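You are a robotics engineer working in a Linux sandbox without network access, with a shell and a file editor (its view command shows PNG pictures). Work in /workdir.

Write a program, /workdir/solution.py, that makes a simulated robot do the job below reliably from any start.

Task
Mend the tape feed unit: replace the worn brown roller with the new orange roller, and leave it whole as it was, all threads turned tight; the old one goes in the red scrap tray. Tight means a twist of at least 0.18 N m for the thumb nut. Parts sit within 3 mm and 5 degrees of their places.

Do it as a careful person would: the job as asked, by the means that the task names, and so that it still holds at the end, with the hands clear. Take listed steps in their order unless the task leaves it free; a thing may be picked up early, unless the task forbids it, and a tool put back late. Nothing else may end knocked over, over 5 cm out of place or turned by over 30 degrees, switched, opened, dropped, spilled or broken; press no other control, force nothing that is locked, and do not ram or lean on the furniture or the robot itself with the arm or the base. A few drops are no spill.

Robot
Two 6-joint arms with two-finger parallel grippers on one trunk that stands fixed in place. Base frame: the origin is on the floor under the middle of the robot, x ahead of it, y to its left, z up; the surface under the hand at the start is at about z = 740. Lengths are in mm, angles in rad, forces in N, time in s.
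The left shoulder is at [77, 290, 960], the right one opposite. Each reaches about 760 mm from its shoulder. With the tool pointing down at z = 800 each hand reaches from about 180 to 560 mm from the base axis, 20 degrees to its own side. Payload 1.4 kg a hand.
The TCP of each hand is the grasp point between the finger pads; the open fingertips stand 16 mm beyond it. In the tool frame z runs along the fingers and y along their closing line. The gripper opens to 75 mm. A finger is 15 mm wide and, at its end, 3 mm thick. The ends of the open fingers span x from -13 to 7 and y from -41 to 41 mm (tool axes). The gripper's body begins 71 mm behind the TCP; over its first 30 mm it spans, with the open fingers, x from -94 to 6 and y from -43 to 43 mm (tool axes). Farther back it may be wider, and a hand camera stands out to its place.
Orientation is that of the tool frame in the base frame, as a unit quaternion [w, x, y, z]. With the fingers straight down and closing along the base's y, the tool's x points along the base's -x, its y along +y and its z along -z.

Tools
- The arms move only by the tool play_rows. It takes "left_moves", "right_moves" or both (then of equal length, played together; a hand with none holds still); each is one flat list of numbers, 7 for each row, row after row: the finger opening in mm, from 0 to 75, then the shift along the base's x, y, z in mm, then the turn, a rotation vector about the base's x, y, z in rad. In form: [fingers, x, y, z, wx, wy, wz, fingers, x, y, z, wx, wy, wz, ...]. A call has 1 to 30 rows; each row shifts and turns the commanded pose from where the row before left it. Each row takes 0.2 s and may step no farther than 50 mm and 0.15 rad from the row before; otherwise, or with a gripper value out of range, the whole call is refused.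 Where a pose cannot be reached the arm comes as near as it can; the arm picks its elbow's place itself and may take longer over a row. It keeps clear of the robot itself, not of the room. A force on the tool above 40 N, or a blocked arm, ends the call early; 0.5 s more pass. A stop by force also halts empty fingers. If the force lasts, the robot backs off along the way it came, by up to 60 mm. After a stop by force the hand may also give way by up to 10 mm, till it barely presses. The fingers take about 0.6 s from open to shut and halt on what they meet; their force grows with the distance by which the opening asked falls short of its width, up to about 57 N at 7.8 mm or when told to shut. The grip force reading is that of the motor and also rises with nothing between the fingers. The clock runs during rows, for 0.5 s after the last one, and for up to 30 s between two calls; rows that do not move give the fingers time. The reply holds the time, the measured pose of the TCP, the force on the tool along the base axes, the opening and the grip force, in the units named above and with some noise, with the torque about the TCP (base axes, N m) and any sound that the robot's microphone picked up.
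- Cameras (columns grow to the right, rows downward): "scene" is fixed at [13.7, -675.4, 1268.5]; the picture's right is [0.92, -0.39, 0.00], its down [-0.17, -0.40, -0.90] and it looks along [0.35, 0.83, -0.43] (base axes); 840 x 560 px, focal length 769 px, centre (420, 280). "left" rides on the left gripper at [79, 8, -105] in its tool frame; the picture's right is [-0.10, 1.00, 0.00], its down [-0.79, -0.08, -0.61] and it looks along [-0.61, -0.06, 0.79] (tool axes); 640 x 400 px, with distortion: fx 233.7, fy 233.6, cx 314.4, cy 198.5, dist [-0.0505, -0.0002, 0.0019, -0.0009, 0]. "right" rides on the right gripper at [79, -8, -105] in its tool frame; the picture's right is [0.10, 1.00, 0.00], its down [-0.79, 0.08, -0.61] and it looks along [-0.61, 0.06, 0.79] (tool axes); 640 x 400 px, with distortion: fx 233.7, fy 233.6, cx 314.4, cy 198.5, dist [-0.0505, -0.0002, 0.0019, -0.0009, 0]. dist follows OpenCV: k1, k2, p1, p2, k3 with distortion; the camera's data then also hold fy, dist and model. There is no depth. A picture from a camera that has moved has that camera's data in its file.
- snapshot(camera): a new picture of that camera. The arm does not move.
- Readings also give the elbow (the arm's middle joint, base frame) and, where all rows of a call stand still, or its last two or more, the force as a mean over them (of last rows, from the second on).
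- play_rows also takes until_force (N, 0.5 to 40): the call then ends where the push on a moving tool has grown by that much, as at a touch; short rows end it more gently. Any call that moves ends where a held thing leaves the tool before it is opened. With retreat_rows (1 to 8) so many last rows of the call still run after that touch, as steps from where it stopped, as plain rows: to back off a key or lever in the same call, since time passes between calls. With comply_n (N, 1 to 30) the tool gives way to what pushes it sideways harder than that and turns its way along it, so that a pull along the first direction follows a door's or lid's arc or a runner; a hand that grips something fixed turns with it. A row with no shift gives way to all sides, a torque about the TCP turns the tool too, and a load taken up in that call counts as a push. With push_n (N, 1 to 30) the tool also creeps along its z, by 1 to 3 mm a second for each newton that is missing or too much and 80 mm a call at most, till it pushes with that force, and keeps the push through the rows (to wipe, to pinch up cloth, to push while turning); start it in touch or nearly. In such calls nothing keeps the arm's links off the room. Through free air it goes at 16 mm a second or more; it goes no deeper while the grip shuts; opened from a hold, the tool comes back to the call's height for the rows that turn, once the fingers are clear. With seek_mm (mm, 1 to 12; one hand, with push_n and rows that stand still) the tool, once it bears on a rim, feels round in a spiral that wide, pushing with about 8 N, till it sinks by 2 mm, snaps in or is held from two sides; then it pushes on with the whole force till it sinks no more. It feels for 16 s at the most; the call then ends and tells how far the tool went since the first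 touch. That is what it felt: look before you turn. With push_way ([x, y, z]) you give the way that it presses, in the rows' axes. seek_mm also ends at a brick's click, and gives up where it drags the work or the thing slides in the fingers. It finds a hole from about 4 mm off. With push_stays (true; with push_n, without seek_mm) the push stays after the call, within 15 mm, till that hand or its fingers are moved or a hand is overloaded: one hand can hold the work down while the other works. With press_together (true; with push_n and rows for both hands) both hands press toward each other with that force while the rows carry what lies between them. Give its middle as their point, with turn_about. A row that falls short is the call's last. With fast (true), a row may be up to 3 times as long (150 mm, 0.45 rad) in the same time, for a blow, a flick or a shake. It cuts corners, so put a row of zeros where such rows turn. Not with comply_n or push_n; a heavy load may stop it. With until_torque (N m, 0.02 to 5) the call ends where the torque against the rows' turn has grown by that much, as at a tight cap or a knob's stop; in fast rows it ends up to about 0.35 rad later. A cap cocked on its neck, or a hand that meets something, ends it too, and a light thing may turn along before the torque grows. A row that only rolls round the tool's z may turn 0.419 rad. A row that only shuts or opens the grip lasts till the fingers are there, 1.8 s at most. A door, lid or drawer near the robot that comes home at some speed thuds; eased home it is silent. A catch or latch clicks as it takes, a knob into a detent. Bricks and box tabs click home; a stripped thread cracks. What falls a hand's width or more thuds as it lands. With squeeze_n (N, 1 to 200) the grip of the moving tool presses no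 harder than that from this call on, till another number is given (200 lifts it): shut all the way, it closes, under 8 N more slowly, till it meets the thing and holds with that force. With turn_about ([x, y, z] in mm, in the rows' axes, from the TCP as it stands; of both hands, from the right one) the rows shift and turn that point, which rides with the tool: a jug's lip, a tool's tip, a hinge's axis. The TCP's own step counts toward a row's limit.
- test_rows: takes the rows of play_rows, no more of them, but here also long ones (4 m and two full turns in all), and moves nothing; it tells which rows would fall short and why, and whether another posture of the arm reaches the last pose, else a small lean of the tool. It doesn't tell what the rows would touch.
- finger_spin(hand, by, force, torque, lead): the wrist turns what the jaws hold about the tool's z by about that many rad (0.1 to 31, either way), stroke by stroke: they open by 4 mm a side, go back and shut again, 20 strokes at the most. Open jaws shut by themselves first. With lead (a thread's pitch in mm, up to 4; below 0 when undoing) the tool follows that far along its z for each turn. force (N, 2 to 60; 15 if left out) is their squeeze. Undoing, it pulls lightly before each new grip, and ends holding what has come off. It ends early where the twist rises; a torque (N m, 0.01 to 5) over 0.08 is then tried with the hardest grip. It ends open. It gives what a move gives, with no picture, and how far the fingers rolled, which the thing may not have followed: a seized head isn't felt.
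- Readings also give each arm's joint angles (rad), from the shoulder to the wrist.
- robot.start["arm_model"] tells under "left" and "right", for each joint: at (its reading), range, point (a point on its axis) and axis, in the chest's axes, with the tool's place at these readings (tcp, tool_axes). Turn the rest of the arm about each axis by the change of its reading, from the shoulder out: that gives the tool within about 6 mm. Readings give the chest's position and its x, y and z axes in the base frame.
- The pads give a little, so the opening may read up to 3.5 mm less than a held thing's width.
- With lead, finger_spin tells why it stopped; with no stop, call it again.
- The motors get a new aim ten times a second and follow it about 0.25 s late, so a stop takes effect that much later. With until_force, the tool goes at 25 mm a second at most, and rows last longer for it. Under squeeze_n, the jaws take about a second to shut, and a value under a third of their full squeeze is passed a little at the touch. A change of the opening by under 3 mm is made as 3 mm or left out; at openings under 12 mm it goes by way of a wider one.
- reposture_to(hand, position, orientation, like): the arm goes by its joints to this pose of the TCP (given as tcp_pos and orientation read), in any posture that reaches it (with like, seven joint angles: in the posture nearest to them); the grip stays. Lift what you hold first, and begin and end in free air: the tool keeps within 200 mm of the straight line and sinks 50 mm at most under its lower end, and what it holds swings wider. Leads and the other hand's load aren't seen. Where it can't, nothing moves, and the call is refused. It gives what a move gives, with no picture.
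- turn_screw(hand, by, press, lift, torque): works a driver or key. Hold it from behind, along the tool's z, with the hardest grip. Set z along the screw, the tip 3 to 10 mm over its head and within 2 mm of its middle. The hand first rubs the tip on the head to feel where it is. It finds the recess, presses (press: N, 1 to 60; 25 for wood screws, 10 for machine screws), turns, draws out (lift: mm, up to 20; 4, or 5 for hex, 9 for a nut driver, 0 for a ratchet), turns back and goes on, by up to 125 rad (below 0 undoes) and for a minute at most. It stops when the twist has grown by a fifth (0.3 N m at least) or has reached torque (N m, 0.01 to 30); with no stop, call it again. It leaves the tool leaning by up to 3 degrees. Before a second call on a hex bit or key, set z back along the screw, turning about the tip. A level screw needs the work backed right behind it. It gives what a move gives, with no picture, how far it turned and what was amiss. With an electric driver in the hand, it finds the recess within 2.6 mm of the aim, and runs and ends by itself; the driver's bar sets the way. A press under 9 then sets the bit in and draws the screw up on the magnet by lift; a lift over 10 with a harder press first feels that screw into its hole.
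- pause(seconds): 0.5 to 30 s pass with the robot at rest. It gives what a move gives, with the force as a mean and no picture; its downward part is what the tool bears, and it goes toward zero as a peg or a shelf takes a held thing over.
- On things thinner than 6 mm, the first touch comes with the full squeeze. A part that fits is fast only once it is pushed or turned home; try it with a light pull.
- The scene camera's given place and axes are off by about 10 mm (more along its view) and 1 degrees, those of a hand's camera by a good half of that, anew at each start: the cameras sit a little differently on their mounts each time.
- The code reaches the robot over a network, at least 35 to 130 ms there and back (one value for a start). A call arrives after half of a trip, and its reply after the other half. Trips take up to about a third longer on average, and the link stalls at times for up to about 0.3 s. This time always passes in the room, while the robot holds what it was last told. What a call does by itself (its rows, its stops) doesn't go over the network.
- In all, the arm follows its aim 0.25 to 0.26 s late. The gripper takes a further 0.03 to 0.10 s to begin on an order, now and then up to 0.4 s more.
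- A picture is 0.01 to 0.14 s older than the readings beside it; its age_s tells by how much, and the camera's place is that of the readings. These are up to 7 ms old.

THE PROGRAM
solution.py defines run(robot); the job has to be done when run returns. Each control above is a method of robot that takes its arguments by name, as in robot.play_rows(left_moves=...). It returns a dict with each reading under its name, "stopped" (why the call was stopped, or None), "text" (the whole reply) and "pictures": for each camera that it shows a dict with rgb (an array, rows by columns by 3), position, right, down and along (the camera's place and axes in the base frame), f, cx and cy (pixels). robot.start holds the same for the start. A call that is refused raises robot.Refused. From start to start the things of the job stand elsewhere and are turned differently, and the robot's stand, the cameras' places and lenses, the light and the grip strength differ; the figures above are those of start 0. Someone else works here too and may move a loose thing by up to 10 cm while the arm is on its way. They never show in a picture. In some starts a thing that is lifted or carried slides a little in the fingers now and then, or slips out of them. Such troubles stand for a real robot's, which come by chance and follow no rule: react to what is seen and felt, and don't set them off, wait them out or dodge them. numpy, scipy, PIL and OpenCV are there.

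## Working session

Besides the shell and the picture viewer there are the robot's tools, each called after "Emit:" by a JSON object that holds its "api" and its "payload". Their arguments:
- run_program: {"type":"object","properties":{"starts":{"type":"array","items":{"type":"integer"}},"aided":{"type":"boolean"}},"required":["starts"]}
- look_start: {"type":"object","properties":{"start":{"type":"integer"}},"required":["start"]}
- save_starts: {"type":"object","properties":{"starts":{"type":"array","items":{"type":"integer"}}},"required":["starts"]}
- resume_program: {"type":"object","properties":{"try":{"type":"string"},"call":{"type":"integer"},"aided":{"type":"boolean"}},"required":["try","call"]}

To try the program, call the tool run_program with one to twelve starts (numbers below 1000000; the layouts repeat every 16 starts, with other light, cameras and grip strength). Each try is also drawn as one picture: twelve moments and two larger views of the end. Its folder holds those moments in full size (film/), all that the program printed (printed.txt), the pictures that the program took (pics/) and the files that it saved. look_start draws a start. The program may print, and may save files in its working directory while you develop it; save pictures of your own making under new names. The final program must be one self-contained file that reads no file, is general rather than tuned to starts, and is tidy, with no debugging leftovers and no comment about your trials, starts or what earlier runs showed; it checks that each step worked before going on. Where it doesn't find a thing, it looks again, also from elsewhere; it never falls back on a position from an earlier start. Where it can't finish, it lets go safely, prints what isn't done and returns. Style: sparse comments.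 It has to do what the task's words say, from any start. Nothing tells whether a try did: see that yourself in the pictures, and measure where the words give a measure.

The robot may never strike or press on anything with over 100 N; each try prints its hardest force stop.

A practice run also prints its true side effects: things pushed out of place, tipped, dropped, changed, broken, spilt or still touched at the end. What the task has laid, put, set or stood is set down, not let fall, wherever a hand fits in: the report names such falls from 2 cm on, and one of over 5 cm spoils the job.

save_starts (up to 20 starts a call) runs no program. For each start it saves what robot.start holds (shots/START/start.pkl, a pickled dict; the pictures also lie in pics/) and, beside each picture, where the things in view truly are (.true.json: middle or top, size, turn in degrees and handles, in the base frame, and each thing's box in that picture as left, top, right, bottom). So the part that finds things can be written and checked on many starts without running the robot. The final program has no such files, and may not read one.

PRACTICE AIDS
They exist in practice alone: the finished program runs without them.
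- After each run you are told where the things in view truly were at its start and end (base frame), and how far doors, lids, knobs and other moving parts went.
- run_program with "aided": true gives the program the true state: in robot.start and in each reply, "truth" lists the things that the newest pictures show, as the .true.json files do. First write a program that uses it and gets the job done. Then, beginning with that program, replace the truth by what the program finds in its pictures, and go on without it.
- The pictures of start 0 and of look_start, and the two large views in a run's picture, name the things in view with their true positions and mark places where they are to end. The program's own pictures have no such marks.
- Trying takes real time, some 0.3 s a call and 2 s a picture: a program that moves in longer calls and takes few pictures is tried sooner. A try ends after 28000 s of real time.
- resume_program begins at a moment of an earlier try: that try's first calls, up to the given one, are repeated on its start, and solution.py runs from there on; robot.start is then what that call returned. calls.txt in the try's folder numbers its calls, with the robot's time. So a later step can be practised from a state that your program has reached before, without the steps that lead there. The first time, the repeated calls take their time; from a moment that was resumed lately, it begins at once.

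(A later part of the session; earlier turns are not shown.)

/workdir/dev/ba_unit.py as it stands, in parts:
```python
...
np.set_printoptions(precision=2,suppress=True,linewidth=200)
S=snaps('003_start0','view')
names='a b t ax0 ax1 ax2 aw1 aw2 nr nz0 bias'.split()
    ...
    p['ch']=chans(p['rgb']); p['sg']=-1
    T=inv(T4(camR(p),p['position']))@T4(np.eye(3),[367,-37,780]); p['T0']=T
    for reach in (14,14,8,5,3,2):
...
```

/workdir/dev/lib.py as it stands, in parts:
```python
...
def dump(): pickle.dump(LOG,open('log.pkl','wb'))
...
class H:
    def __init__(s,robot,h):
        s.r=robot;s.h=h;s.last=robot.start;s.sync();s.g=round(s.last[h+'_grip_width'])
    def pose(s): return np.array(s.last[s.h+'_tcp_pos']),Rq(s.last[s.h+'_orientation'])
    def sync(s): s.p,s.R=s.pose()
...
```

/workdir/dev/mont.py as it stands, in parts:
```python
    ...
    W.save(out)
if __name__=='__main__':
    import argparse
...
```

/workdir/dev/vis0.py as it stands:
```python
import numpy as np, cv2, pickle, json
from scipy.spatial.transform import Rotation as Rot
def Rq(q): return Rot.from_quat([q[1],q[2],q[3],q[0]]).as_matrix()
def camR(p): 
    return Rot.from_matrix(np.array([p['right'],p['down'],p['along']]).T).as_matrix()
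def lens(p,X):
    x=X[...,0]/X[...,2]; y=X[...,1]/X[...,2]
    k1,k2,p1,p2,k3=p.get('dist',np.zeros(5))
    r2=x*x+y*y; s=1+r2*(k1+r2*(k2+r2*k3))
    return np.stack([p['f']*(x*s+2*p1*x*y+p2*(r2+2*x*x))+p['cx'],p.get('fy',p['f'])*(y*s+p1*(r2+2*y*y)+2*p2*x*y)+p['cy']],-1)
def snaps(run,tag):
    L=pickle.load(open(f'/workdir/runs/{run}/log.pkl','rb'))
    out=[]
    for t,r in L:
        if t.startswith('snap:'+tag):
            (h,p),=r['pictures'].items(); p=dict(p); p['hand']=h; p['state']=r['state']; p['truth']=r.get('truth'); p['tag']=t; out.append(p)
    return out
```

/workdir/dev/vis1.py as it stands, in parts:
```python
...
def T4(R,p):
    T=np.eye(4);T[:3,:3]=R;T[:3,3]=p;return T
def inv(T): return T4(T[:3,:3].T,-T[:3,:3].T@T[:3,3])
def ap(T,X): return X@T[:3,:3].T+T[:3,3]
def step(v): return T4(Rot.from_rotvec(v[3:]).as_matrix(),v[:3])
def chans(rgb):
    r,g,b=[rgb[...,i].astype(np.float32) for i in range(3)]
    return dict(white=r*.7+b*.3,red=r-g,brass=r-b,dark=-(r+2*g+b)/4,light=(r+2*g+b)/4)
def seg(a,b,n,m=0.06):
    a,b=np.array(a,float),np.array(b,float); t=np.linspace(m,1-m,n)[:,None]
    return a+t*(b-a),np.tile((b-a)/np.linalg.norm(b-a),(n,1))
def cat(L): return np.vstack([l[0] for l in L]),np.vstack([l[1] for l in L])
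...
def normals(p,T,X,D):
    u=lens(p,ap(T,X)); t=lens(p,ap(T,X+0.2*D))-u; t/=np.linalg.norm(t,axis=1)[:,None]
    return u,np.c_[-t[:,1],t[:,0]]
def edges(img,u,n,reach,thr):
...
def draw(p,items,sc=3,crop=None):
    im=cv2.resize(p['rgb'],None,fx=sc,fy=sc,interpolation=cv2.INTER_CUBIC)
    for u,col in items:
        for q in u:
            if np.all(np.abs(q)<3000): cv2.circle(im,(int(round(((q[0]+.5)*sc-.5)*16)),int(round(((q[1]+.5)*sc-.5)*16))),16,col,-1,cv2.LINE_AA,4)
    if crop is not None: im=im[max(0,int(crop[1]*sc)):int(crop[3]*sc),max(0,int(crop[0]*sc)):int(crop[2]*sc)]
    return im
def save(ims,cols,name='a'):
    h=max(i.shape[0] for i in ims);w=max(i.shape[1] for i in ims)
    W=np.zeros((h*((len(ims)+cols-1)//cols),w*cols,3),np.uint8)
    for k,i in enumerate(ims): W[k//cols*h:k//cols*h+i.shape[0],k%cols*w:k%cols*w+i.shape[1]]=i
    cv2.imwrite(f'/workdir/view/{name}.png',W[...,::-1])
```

View /workdir/view/a.png

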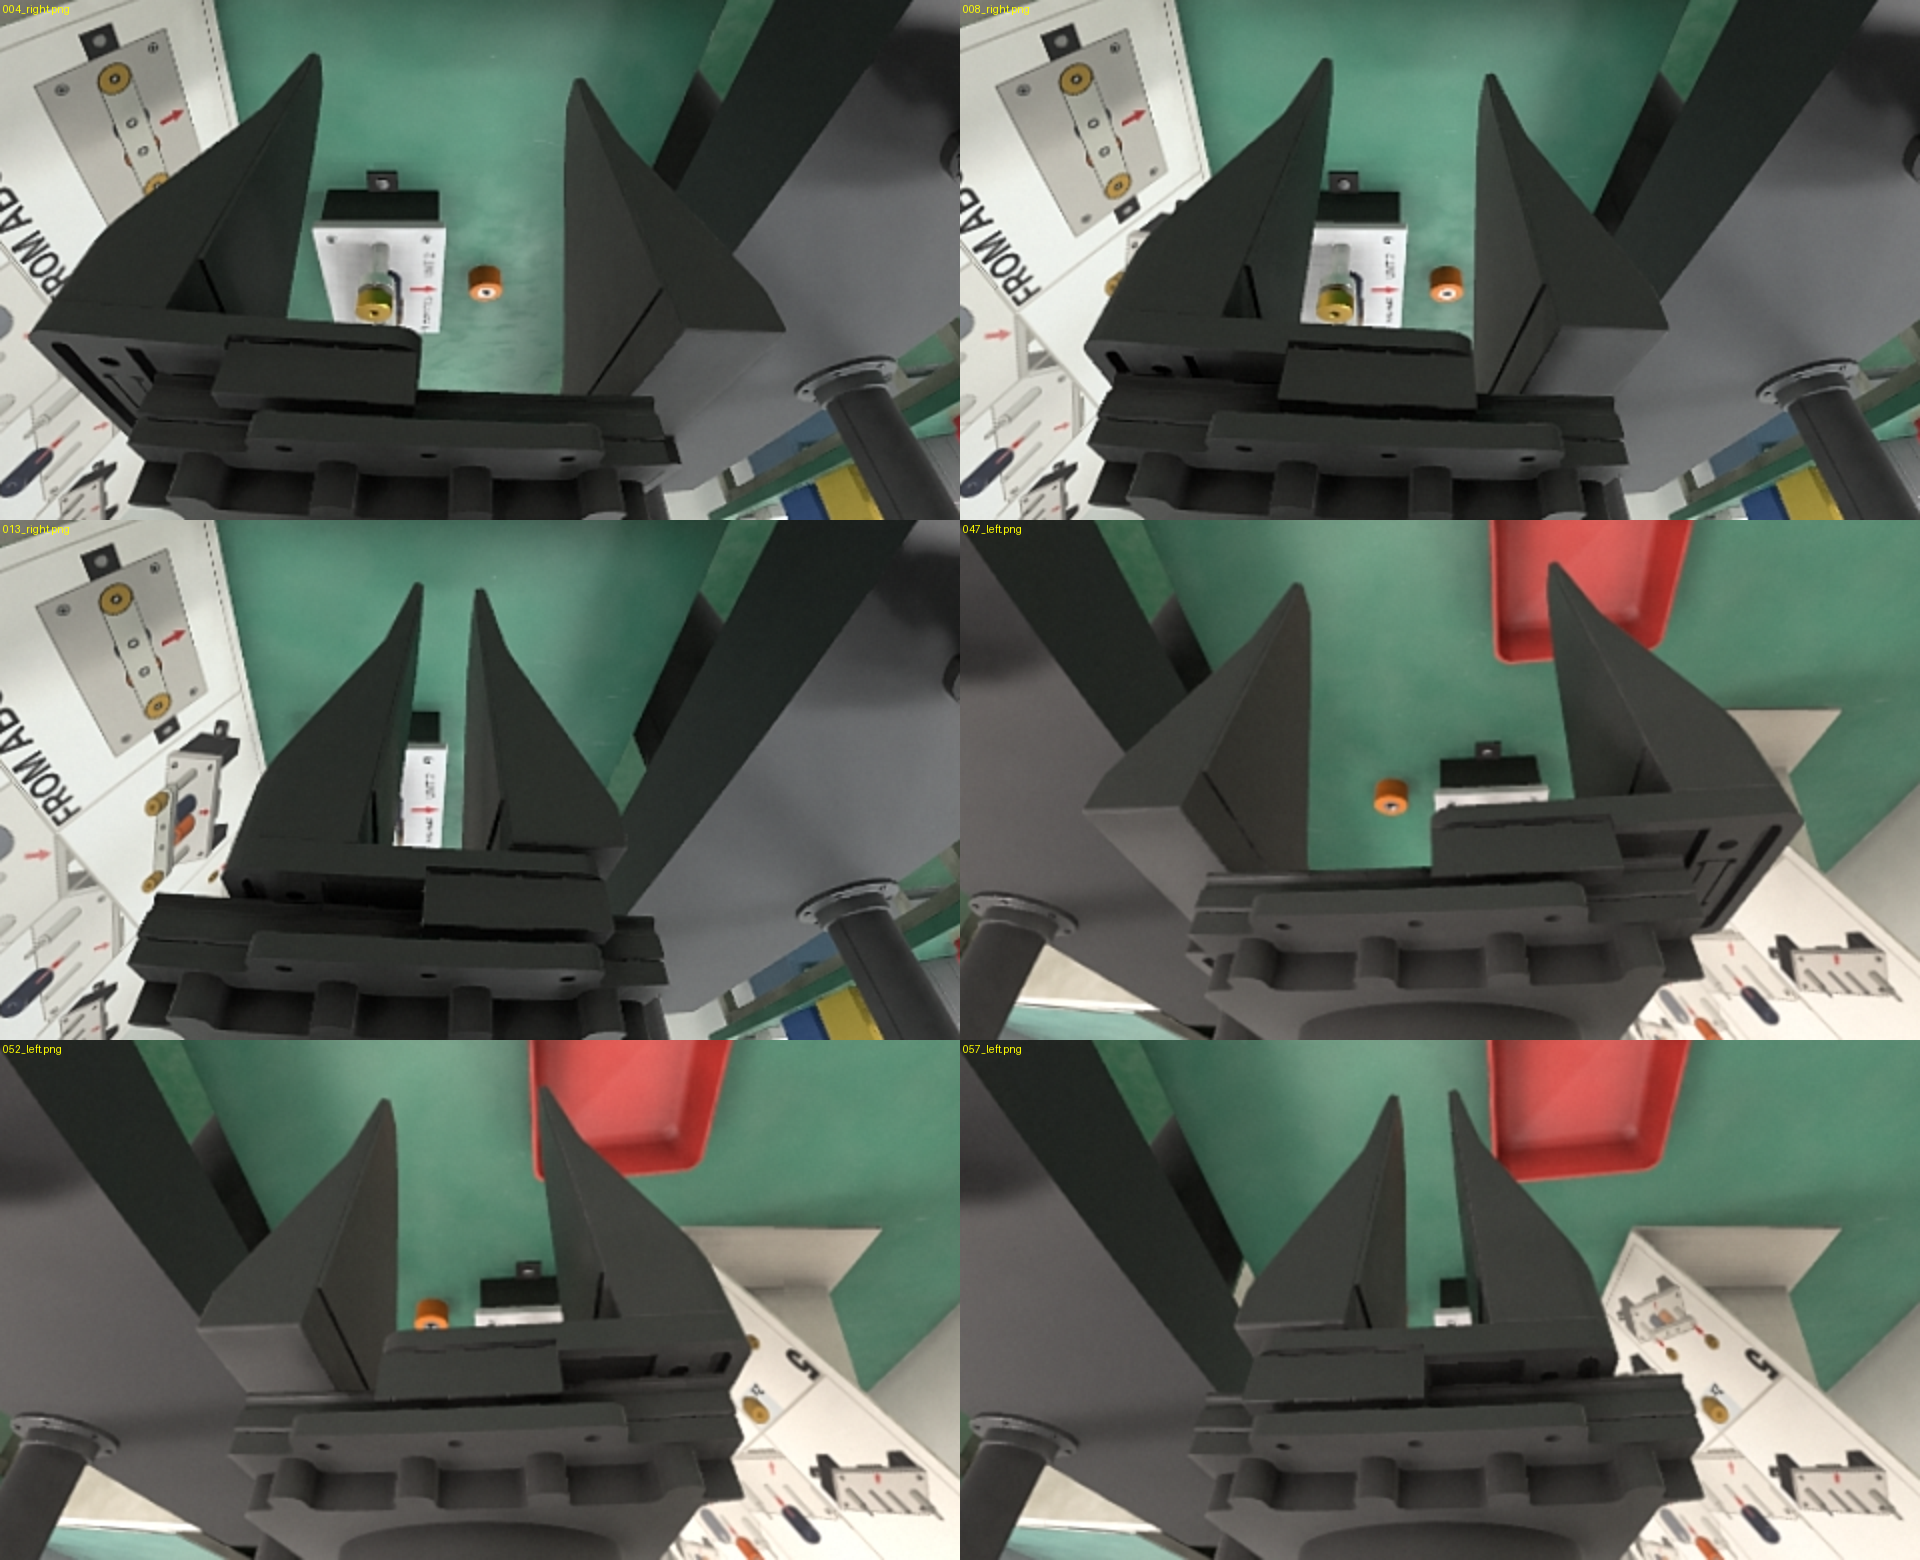

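View /workdir/view/b.png

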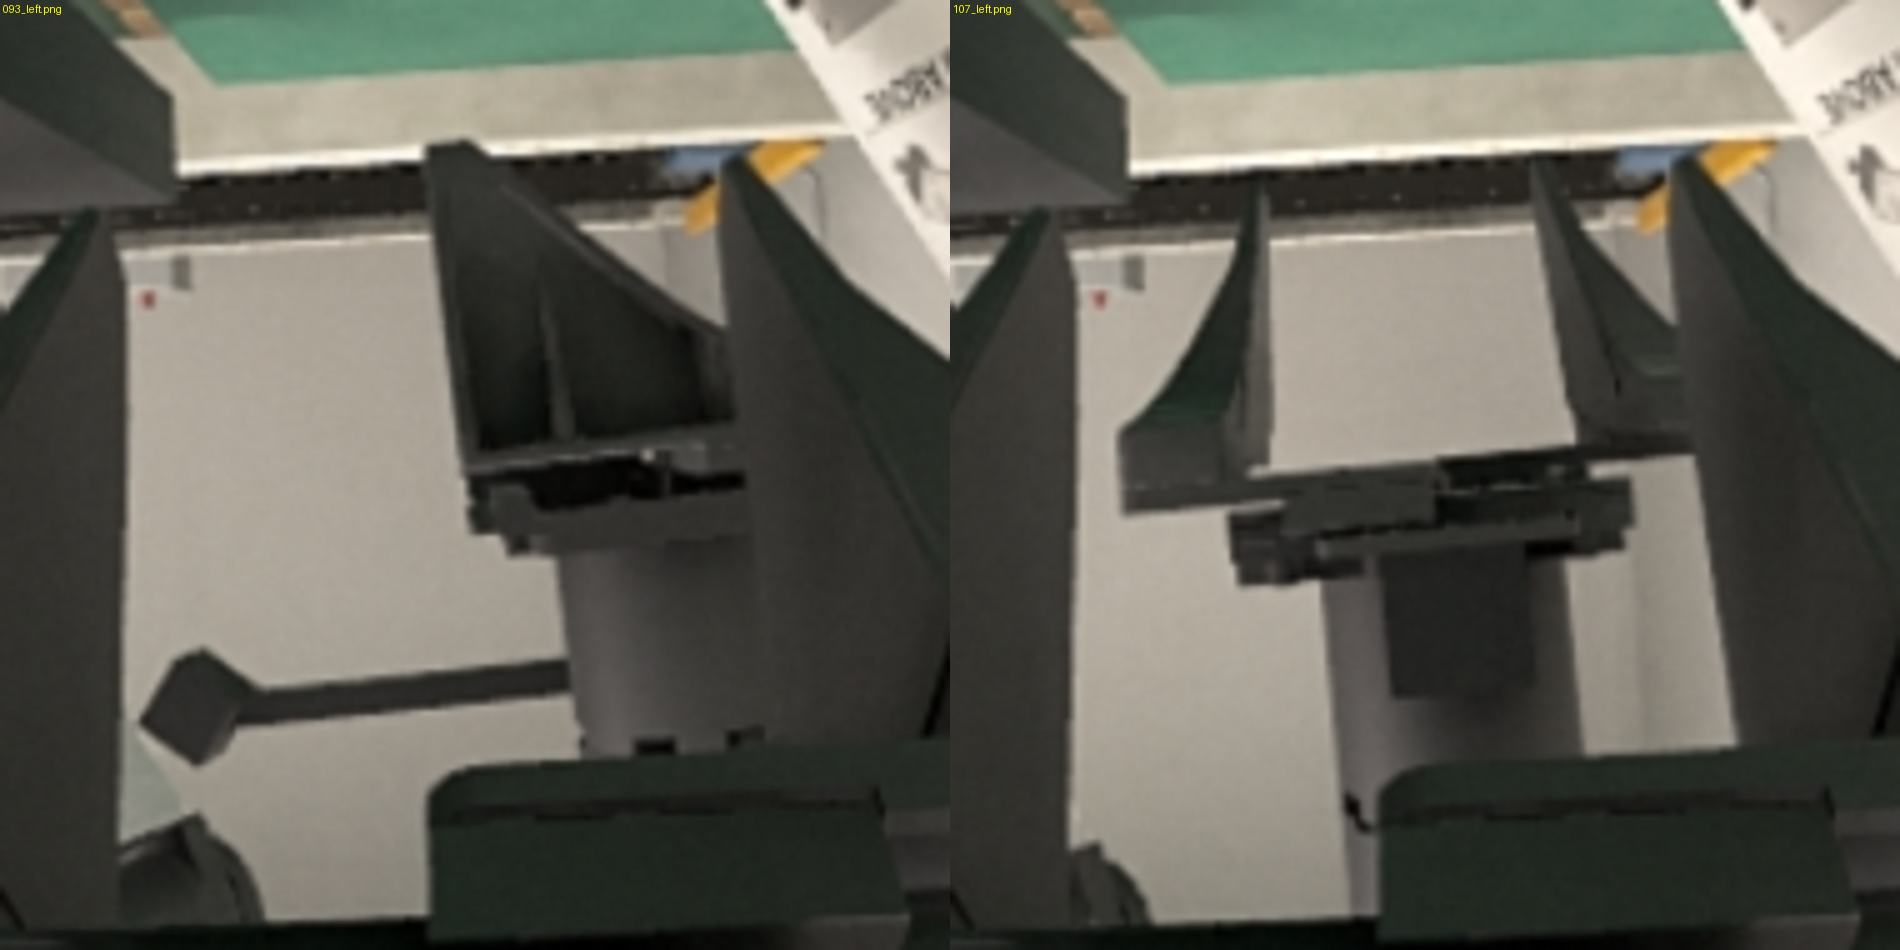

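Emit:
{"api": "save_starts", "payload": {"starts": [16,17,18,19,20,21,22,23,24,25,26,27,28,29,30,31]}}

```text
shots/16: start.pkl, pics/000_scene.true.json, pics/000_right.true.json, pics/000_left.true.json
shots/17: start.pkl, pics/000_scene.true.json, pics/000_right.true.json, pics/000_left.true.json
shots/18: start.pkl, pics/000_scene.true.json, pics/000_right.true.json, pics/000_left.true.json
shots/19: start.pkl, pics/000_scene.true.json, pics/000_right.true.json, pics/000_left.true.json
shots/20: start.pkl, pics/000_scene.true.json, pics/000_right.true.json, pics/000_left.true.json
shots/21: start.pkl, pics/000_scene.true.json, pics/000_right.true.json, pics/000_left.true.json
shots/22: start.pkl, pics/000_scene.true.json, pics/000_right.true.json, pics/000_left.true.json
shots/23: start.pkl, pics/000_scene.true.json, pics/000_right.true.json, pics/000_left.true.json
shots/24: start.pkl, pics/000_scene.true.json, pics/000_right.true.json, pics/000_left.true.json
shots/25: start.pkl, pics/000_scene.true.json, pics/000_right.true.json, pics/000_left.true.json
shots/26: start.pkl, pics/000_scene.true.json, pics/000_right.true.json, pics/000_left.true.json
shots/27: start.pkl, pics/000_scene.true.json, pics/000_right.true.json, pics/000_left.true.json
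shots/28: start.pkl, pics/000_scene.true.json, pics/000_right.true.json, pics/000_left.true.json
shots/29: start.pkl, pics/000_scene.true.json, pics/000_right.true.json, pics/000_left.true.json
shots/30: start.pkl, pics/000_scene.true.json, pics/000_right.true.json, pics/000_left.true.json
shots/31: start.pkl, pics/000_scene.true.json, pics/000_right.true.json, pics/000_left.true.json
```

```bash
cd /workdir/dev; cat > ba_fing.py <<'EOF'
from vis1 import *
import sys
np.set_printoptions(precision=2,suppress=True,linewidth=200)
def nominal(h):
    s=1 if h=='left' else -1
    c=np.array([79,8*s,-104.5]); al=-c/np.linalg.norm(c); r=np.array([-0.0975*s,0.9952,0]); r-=al*(r@al); r/=np.linalg.norm(r)
    return T4(np.c_[r,np.cross(al,r),al],c)
cams=[]
for s in range(32):
    d=pickle.load(open(f'../shots/{s}/start.pkl','rb'))
    for h in('left','right'):
        p=dict(d['pictures'][h]); p['g']=d[h+'_grip_width']
        N=inv(T4(Rq(d[h+'_orientation']),d[h+'_tcp_pos']))@T4(camR(p),p['position'])
        cams.append(dict(h=h,pics=[p],s=s,N=N))
for p in snaps('003_start0','cal'):
    p['g']=p['state'][p['hand']+'_grip_width']
    if p['g']>25: cams[0 if p['hand']=='left' else 1]['pics'].append(p)
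NOM={h:T4(Rot.from_matrix([c['N'][:3,:3] for c in cams if c['h']==h]).mean().as_matrix(),np.mean([c['N'][:3,3] for c in cams if c['h']==h],0)) for h in('left','right')}
print(NOM)
# outline, from the outer root over the tip to the inner back edge
V=np.array([(7,24,-45),(7,15,-28),(7,7,-8),(7,3,15),(7,0,16),(-6,0,15),(-25,0,-8),(-50,0,-33)],float)
NS=[8,8,8,2,4,10,10]
def model(V,g):
    X,D=cat([seg(V[i],V[i+1],n,0.5/n if n>2 else .3) for i,n in enumerate(NS)])
    X=X+[0,g/2,0]
    return np.vstack([X,X*[1,-1,1]]),np.vstack([D,-D*[1,-1,1]])
def meas(p,T,reach):
    u,n=normals(p,T,*model(V,p['g'])); n=n*SG
    e,ok,b=edges(p['ch'],u,n,reach,4); return e,n,ok
SG=-1
def res(p,T,V,M):
    e,n,ok=M; return ((lens(p,ap(T,model(V,p['g'])[0]))-e)*n).sum(1)[ok]
SIG=np.array([4,4,9,.011,.011,.011])
def fitcam(c,reaches):
    for reach in reaches:
        MM=[meas(p,step(c['v'])@inv(NOM[c['h']]),reach) for p in c['pics']]
        f=lambda v:np.concatenate([res(p,step(v)@inv(NOM[c['h']]),V,M) for p,M in zip(c['pics'],MM)]+[v/SIG*reach/6])
        r=least_squares(f,c['v'],loss='cauchy',f_scale=reach/5,x_scale=SIG,max_nfev=10); c['v']=r.x
    c['MM']=MM; return np.median(abs(r.fun))
for c in cams:
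    c['v']=np.zeros(6)
    for p in c['pics']: p['ch']=chans(p['rgb'])['dark']
def show():
    ims=[]
    for c in cams[:12]:
        p=c['pics'][0]; U=lens(p,ap(step(c['v'])@inv(NOM[c['h']]),model(V,p['g'])[0]))
        ims.append(draw(p,[(U,(255,0,255))],1.6,(110,120,510,360)))
    save(ims,3)
if __name__=='__main__':
    u,n=normals(cams[0]['pics'][0],inv(NOM['left']),*model(V,75)); print(u[[3,40]],n[[3,40]]*SG)
    print(np.array([fitcam(c,(20,20,12,8)) for c in cams[:12]]))
    show()
EOF
python3 ba_fing.py
```

```text
{'left': array([[  -0.1 ,   -0.79,   -0.61,   78.97],
       [   1.  ,   -0.08,   -0.06,    7.89],
       [   0.  ,   -0.61,    0.79, -104.92],
       [   0.  ,    0.  ,    0.  ,    1.  ]]), 'right': array([[   0.1 ,   -0.79,   -0.61,   79.18],
       [   1.  ,    0.08,    0.06,   -7.71],
       [   0.  ,   -0.61,    0.79, -103.77],
       [   0.  ,    0.  ,    0.  ,    1.  ]])}
[[451.67 226.98]
 [381.25 235.61]] [[-0.56  0.83]
 [ 1.   -0.1 ]]
[2.1  2.96 2.43 2.16 2.04 2.37 1.81 2.25 3.06 1.9  1.08 1.22]
```

View /workdir/view/a.png

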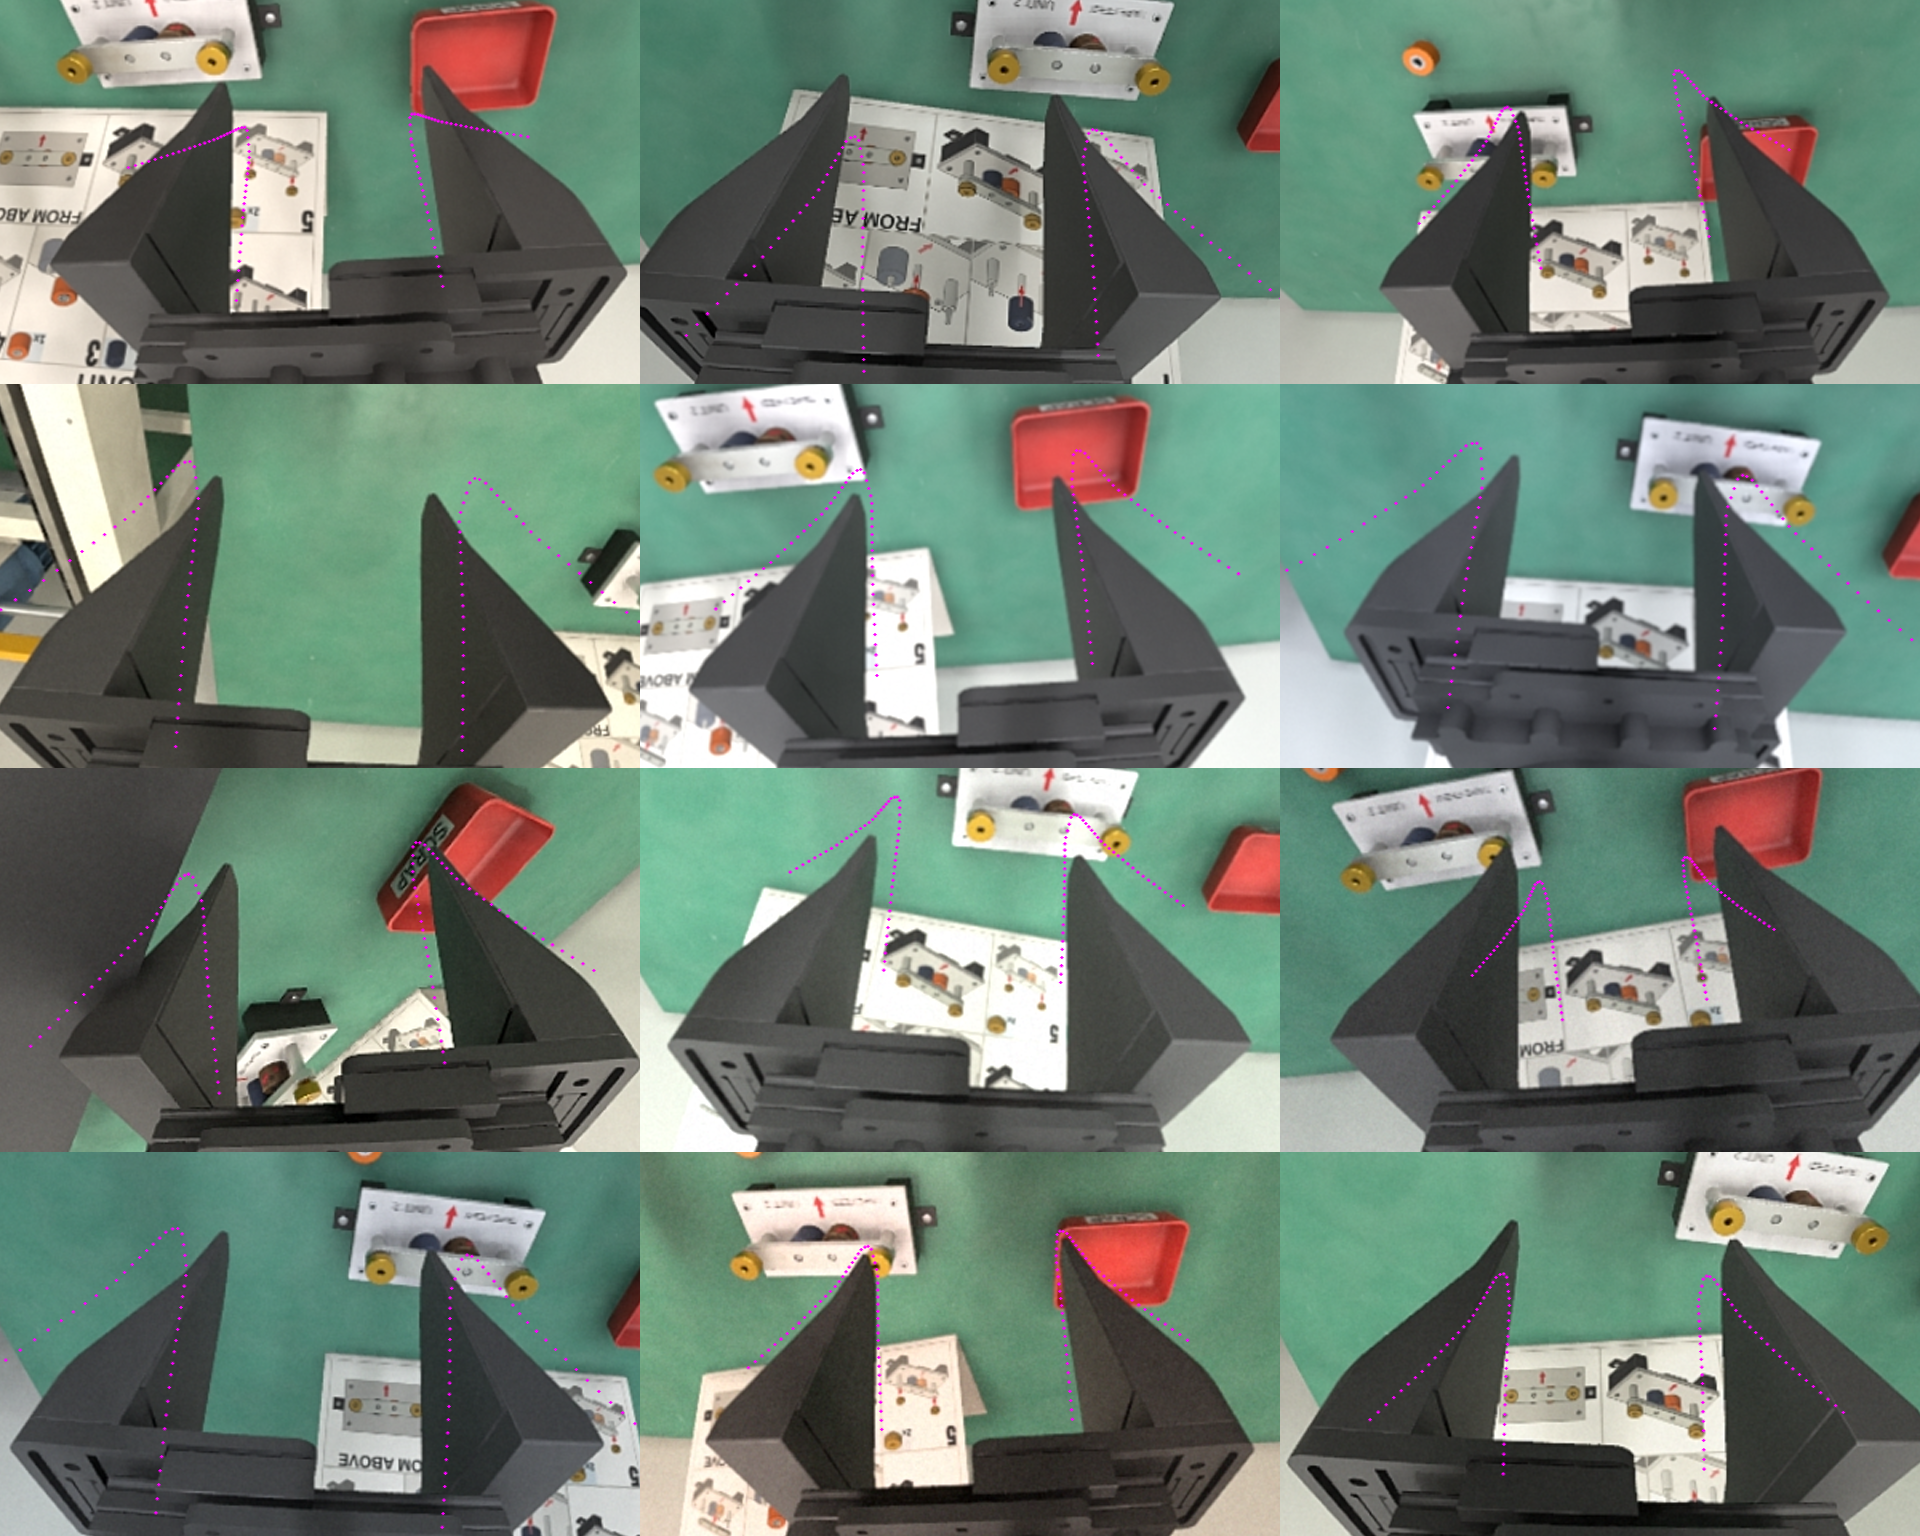

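```bash
cd /workdir/dev; sed -i 's/^SG=-1/SG=1/' ba_fing.py; python3 - <<'EOF'
s=open('ba_fing.py').read()
s=s[:s.index("if __name__")]+'''
def coarse(c):
    p=c['pics'][0]; G=cv2.GaussianBlur(np.log(20-p['ch']),(0,0),2); gy,gx=np.gradient(G)
    X,D=model(V,p['g']); T=inv(NOM[c['h']]); u,n=normals(p,T,X,D)
    g=np.mgrid[-12:12.1:1.5,-12:12.1:1.5,-24:30:3].reshape(3,-1).T
    U=lens(p,ap(T,X)[None]+g[:,None]); i=np.clip(np.round(U).astype(int),0,[639,399])
    sc=np.clip(gx[i[...,1],i[...,0]]*n[:,0]+gy[i[...,1],i[...,0]]*n[:,1],-.05,.05).mean(1)
    c['v']=np.r_[g[sc.argmax()],0,0,0]
if __name__=='__main__':
    from scipy.sparse import lil_matrix
    for c in cams: coarse(c)
    V0=V.copy()
    for reach in (8,6,4,3,2.5,2.5):
        e=[fitcam(c,(reach,)) for c in cams]
        def f(x):
            W=x[:V.size].reshape(-1,3); vs=x[V.size:].reshape(-1,6)
            r=[np.concatenate([res(p,step(v)@inv(NOM[c['h']]),W,M) for p,M in zip(c['pics'],c['MM'])]) for c,v in zip(cams,vs)]
            r=[np.r_[np.sign(a)*np.sqrt(np.log1p((a/(reach/6))**2))*reach/6,v/SIG*.5] for a,v in zip(r,vs)]
            return r+[(W-V0).ravel()/8]
        x0=np.r_[V.ravel(),np.ravel([c['v'] for c in cams])]
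        r=f(x0); J=lil_matrix((sum(map(len,r)),len(x0))); k=0
        for i,a in enumerate(r):
            J[k:k+len(a),:V.size]=1
            if i<len(cams): J[k:k+len(a),V.size+6*i:V.size+6*i+6]=1
            k+=len(a)
        from scipy.optimize._numdiff import approx_derivative, group_columns
        from scipy.sparse.linalg import spsolve
        J=J.tocsr(); grp=group_columns(J); x=x0
        for it in range(4):
            F=lambda x:np.concatenate(f(x))
            A=approx_derivative(F,x,sparsity=(J,grp),abs_step=1e-5,method='2-point').toarray(); r=F(x)
            dx=np.linalg.solve(A.T@A,-A.T@r)
            for a in (1,.5,.25,.1):
                if (F(x+a*dx)**2).sum()<(r**2).sum(): x=x+a*dx; break
        V[:]=x[:V.size].reshape(-1,3)
        for c,v in zip(cams,x[V.size:].reshape(-1,6)): c['v']=v
        print(reach,np.median(e),np.max(e))
    print(V.round(2).tolist()); vs=np.array([c['v'] for c in cams]); vs[:,3:]=np.degrees(vs[:,3:]); print(vs.mean(0),vs.std(0)); print(np.array(e)); print(vs[:12])
    for h in NOM: print(h,np.mean([v for v,c in zip(vs,cams) if c['h']==h],0))
    show(); pickle.dump((V,[(c['s'],c['h'],c['v']) for c in cams],NOM),open('fing.pkl','wb'))
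'''
open('ba_fing.py','w').write(s)
EOF
time python3 ba_fing.py
```

```text
{'left': array([[  -0.1 ,   -0.79,   -0.61,   78.97],
       [   1.  ,   -0.08,   -0.06,    7.89],
       [   0.  ,   -0.61,    0.79, -104.92],
       [   0.  ,    0.  ,    0.  ,    1.  ]]), 'right': array([[   0.1 ,   -0.79,   -0.61,   79.18],
       [   1.  ,    0.08,    0.06,   -7.71],
       [   0.  ,   -0.61,    0.79, -103.77],
       [   0.  ,    0.  ,    0.  ,    1.  ]])}
8 0.5249236779224622 0.6722750556668311
6 0.14982803132330427 0.25401653918944506
4 0.09714271613886089 0.1358679364799743
3 0.08588998897503175 0.1242791957799553
2.5 0.07851008765372416 0.11149700055710979
2.5 0.07591069391301242 0.10808915284140867
[[6.14, 21.95, -45.83], [6.13, 14.23, -27.4], [5.91, 7.44, -10.53], [5.75, 2.64, 16.8], [5.05, 0.16, 16.92], [-5.24, 0.04, 16.54], [-18.03, 0.06, 2.19], [-49.7, 2.17, -33.12]]
[-0.2  -0.18  0.43  0.02 -0.22 -0.02] [3.21 3.47 6.64 0.36 0.28 0.33]
[0.08 0.09 0.08 0.07 0.08 0.07 0.08 0.07 0.06 0.06 0.07 0.08 0.11 0.07 0.08 0.08 0.09 0.05 0.07 0.06 0.08 0.07 0.07 0.1  0.1  0.07 0.09 0.07 0.09 0.08 0.07 0.08 0.09 0.11 0.09 0.06 0.07 0.06 0.07
 0.09 0.11 0.07 0.08 0.11 0.09 0.08 0.07 0.07 0.09 0.09 0.07 0.06 0.08 0.08 0.08 0.08 0.07 0.1  0.06 0.08 0.1  0.08 0.08 0.07]
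[[-1.4  -3.12 -0.41  0.23  0.04  0.22]
 [-4.5   1.87 -3.61  0.81 -0.82  0.54]
 [ 3.41  6.01 10.61 -0.48  0.11  0.14]
 [-1.97  6.01 -5.82 -0.02  0.41  0.05]
 [-3.46  6.95  1.67  0.16 -0.34 -0.34]
 [-0.25 -5.43 12.84 -0.53  0.36  0.08]
 [ 1.29  1.52 -1.14  0.1  -0.08 -0.16]
 [ 3.49 -2.55 -0.75  0.26 -0.25  0.56]
 [ 3.31 -5.4  -5.55 -0.1  -0.43 -0.68]
 [-0.18 -1.   -1.   -0.85  0.05  0.29]
 [-0.6   3.94  3.53  0.16 -0.12 -0.08]
 [ 7.54 -2.5  -9.82 -0.24 -0.64 -0.28]]
left [ 0.47  0.9   1.22  0.06 -0.21 -0.06]
right [-0.87 -1.27 -0.37 -0.01 -0.23  0.02]
real	0m15.463s
user	0m17.456s
sys	0m0.830s
```

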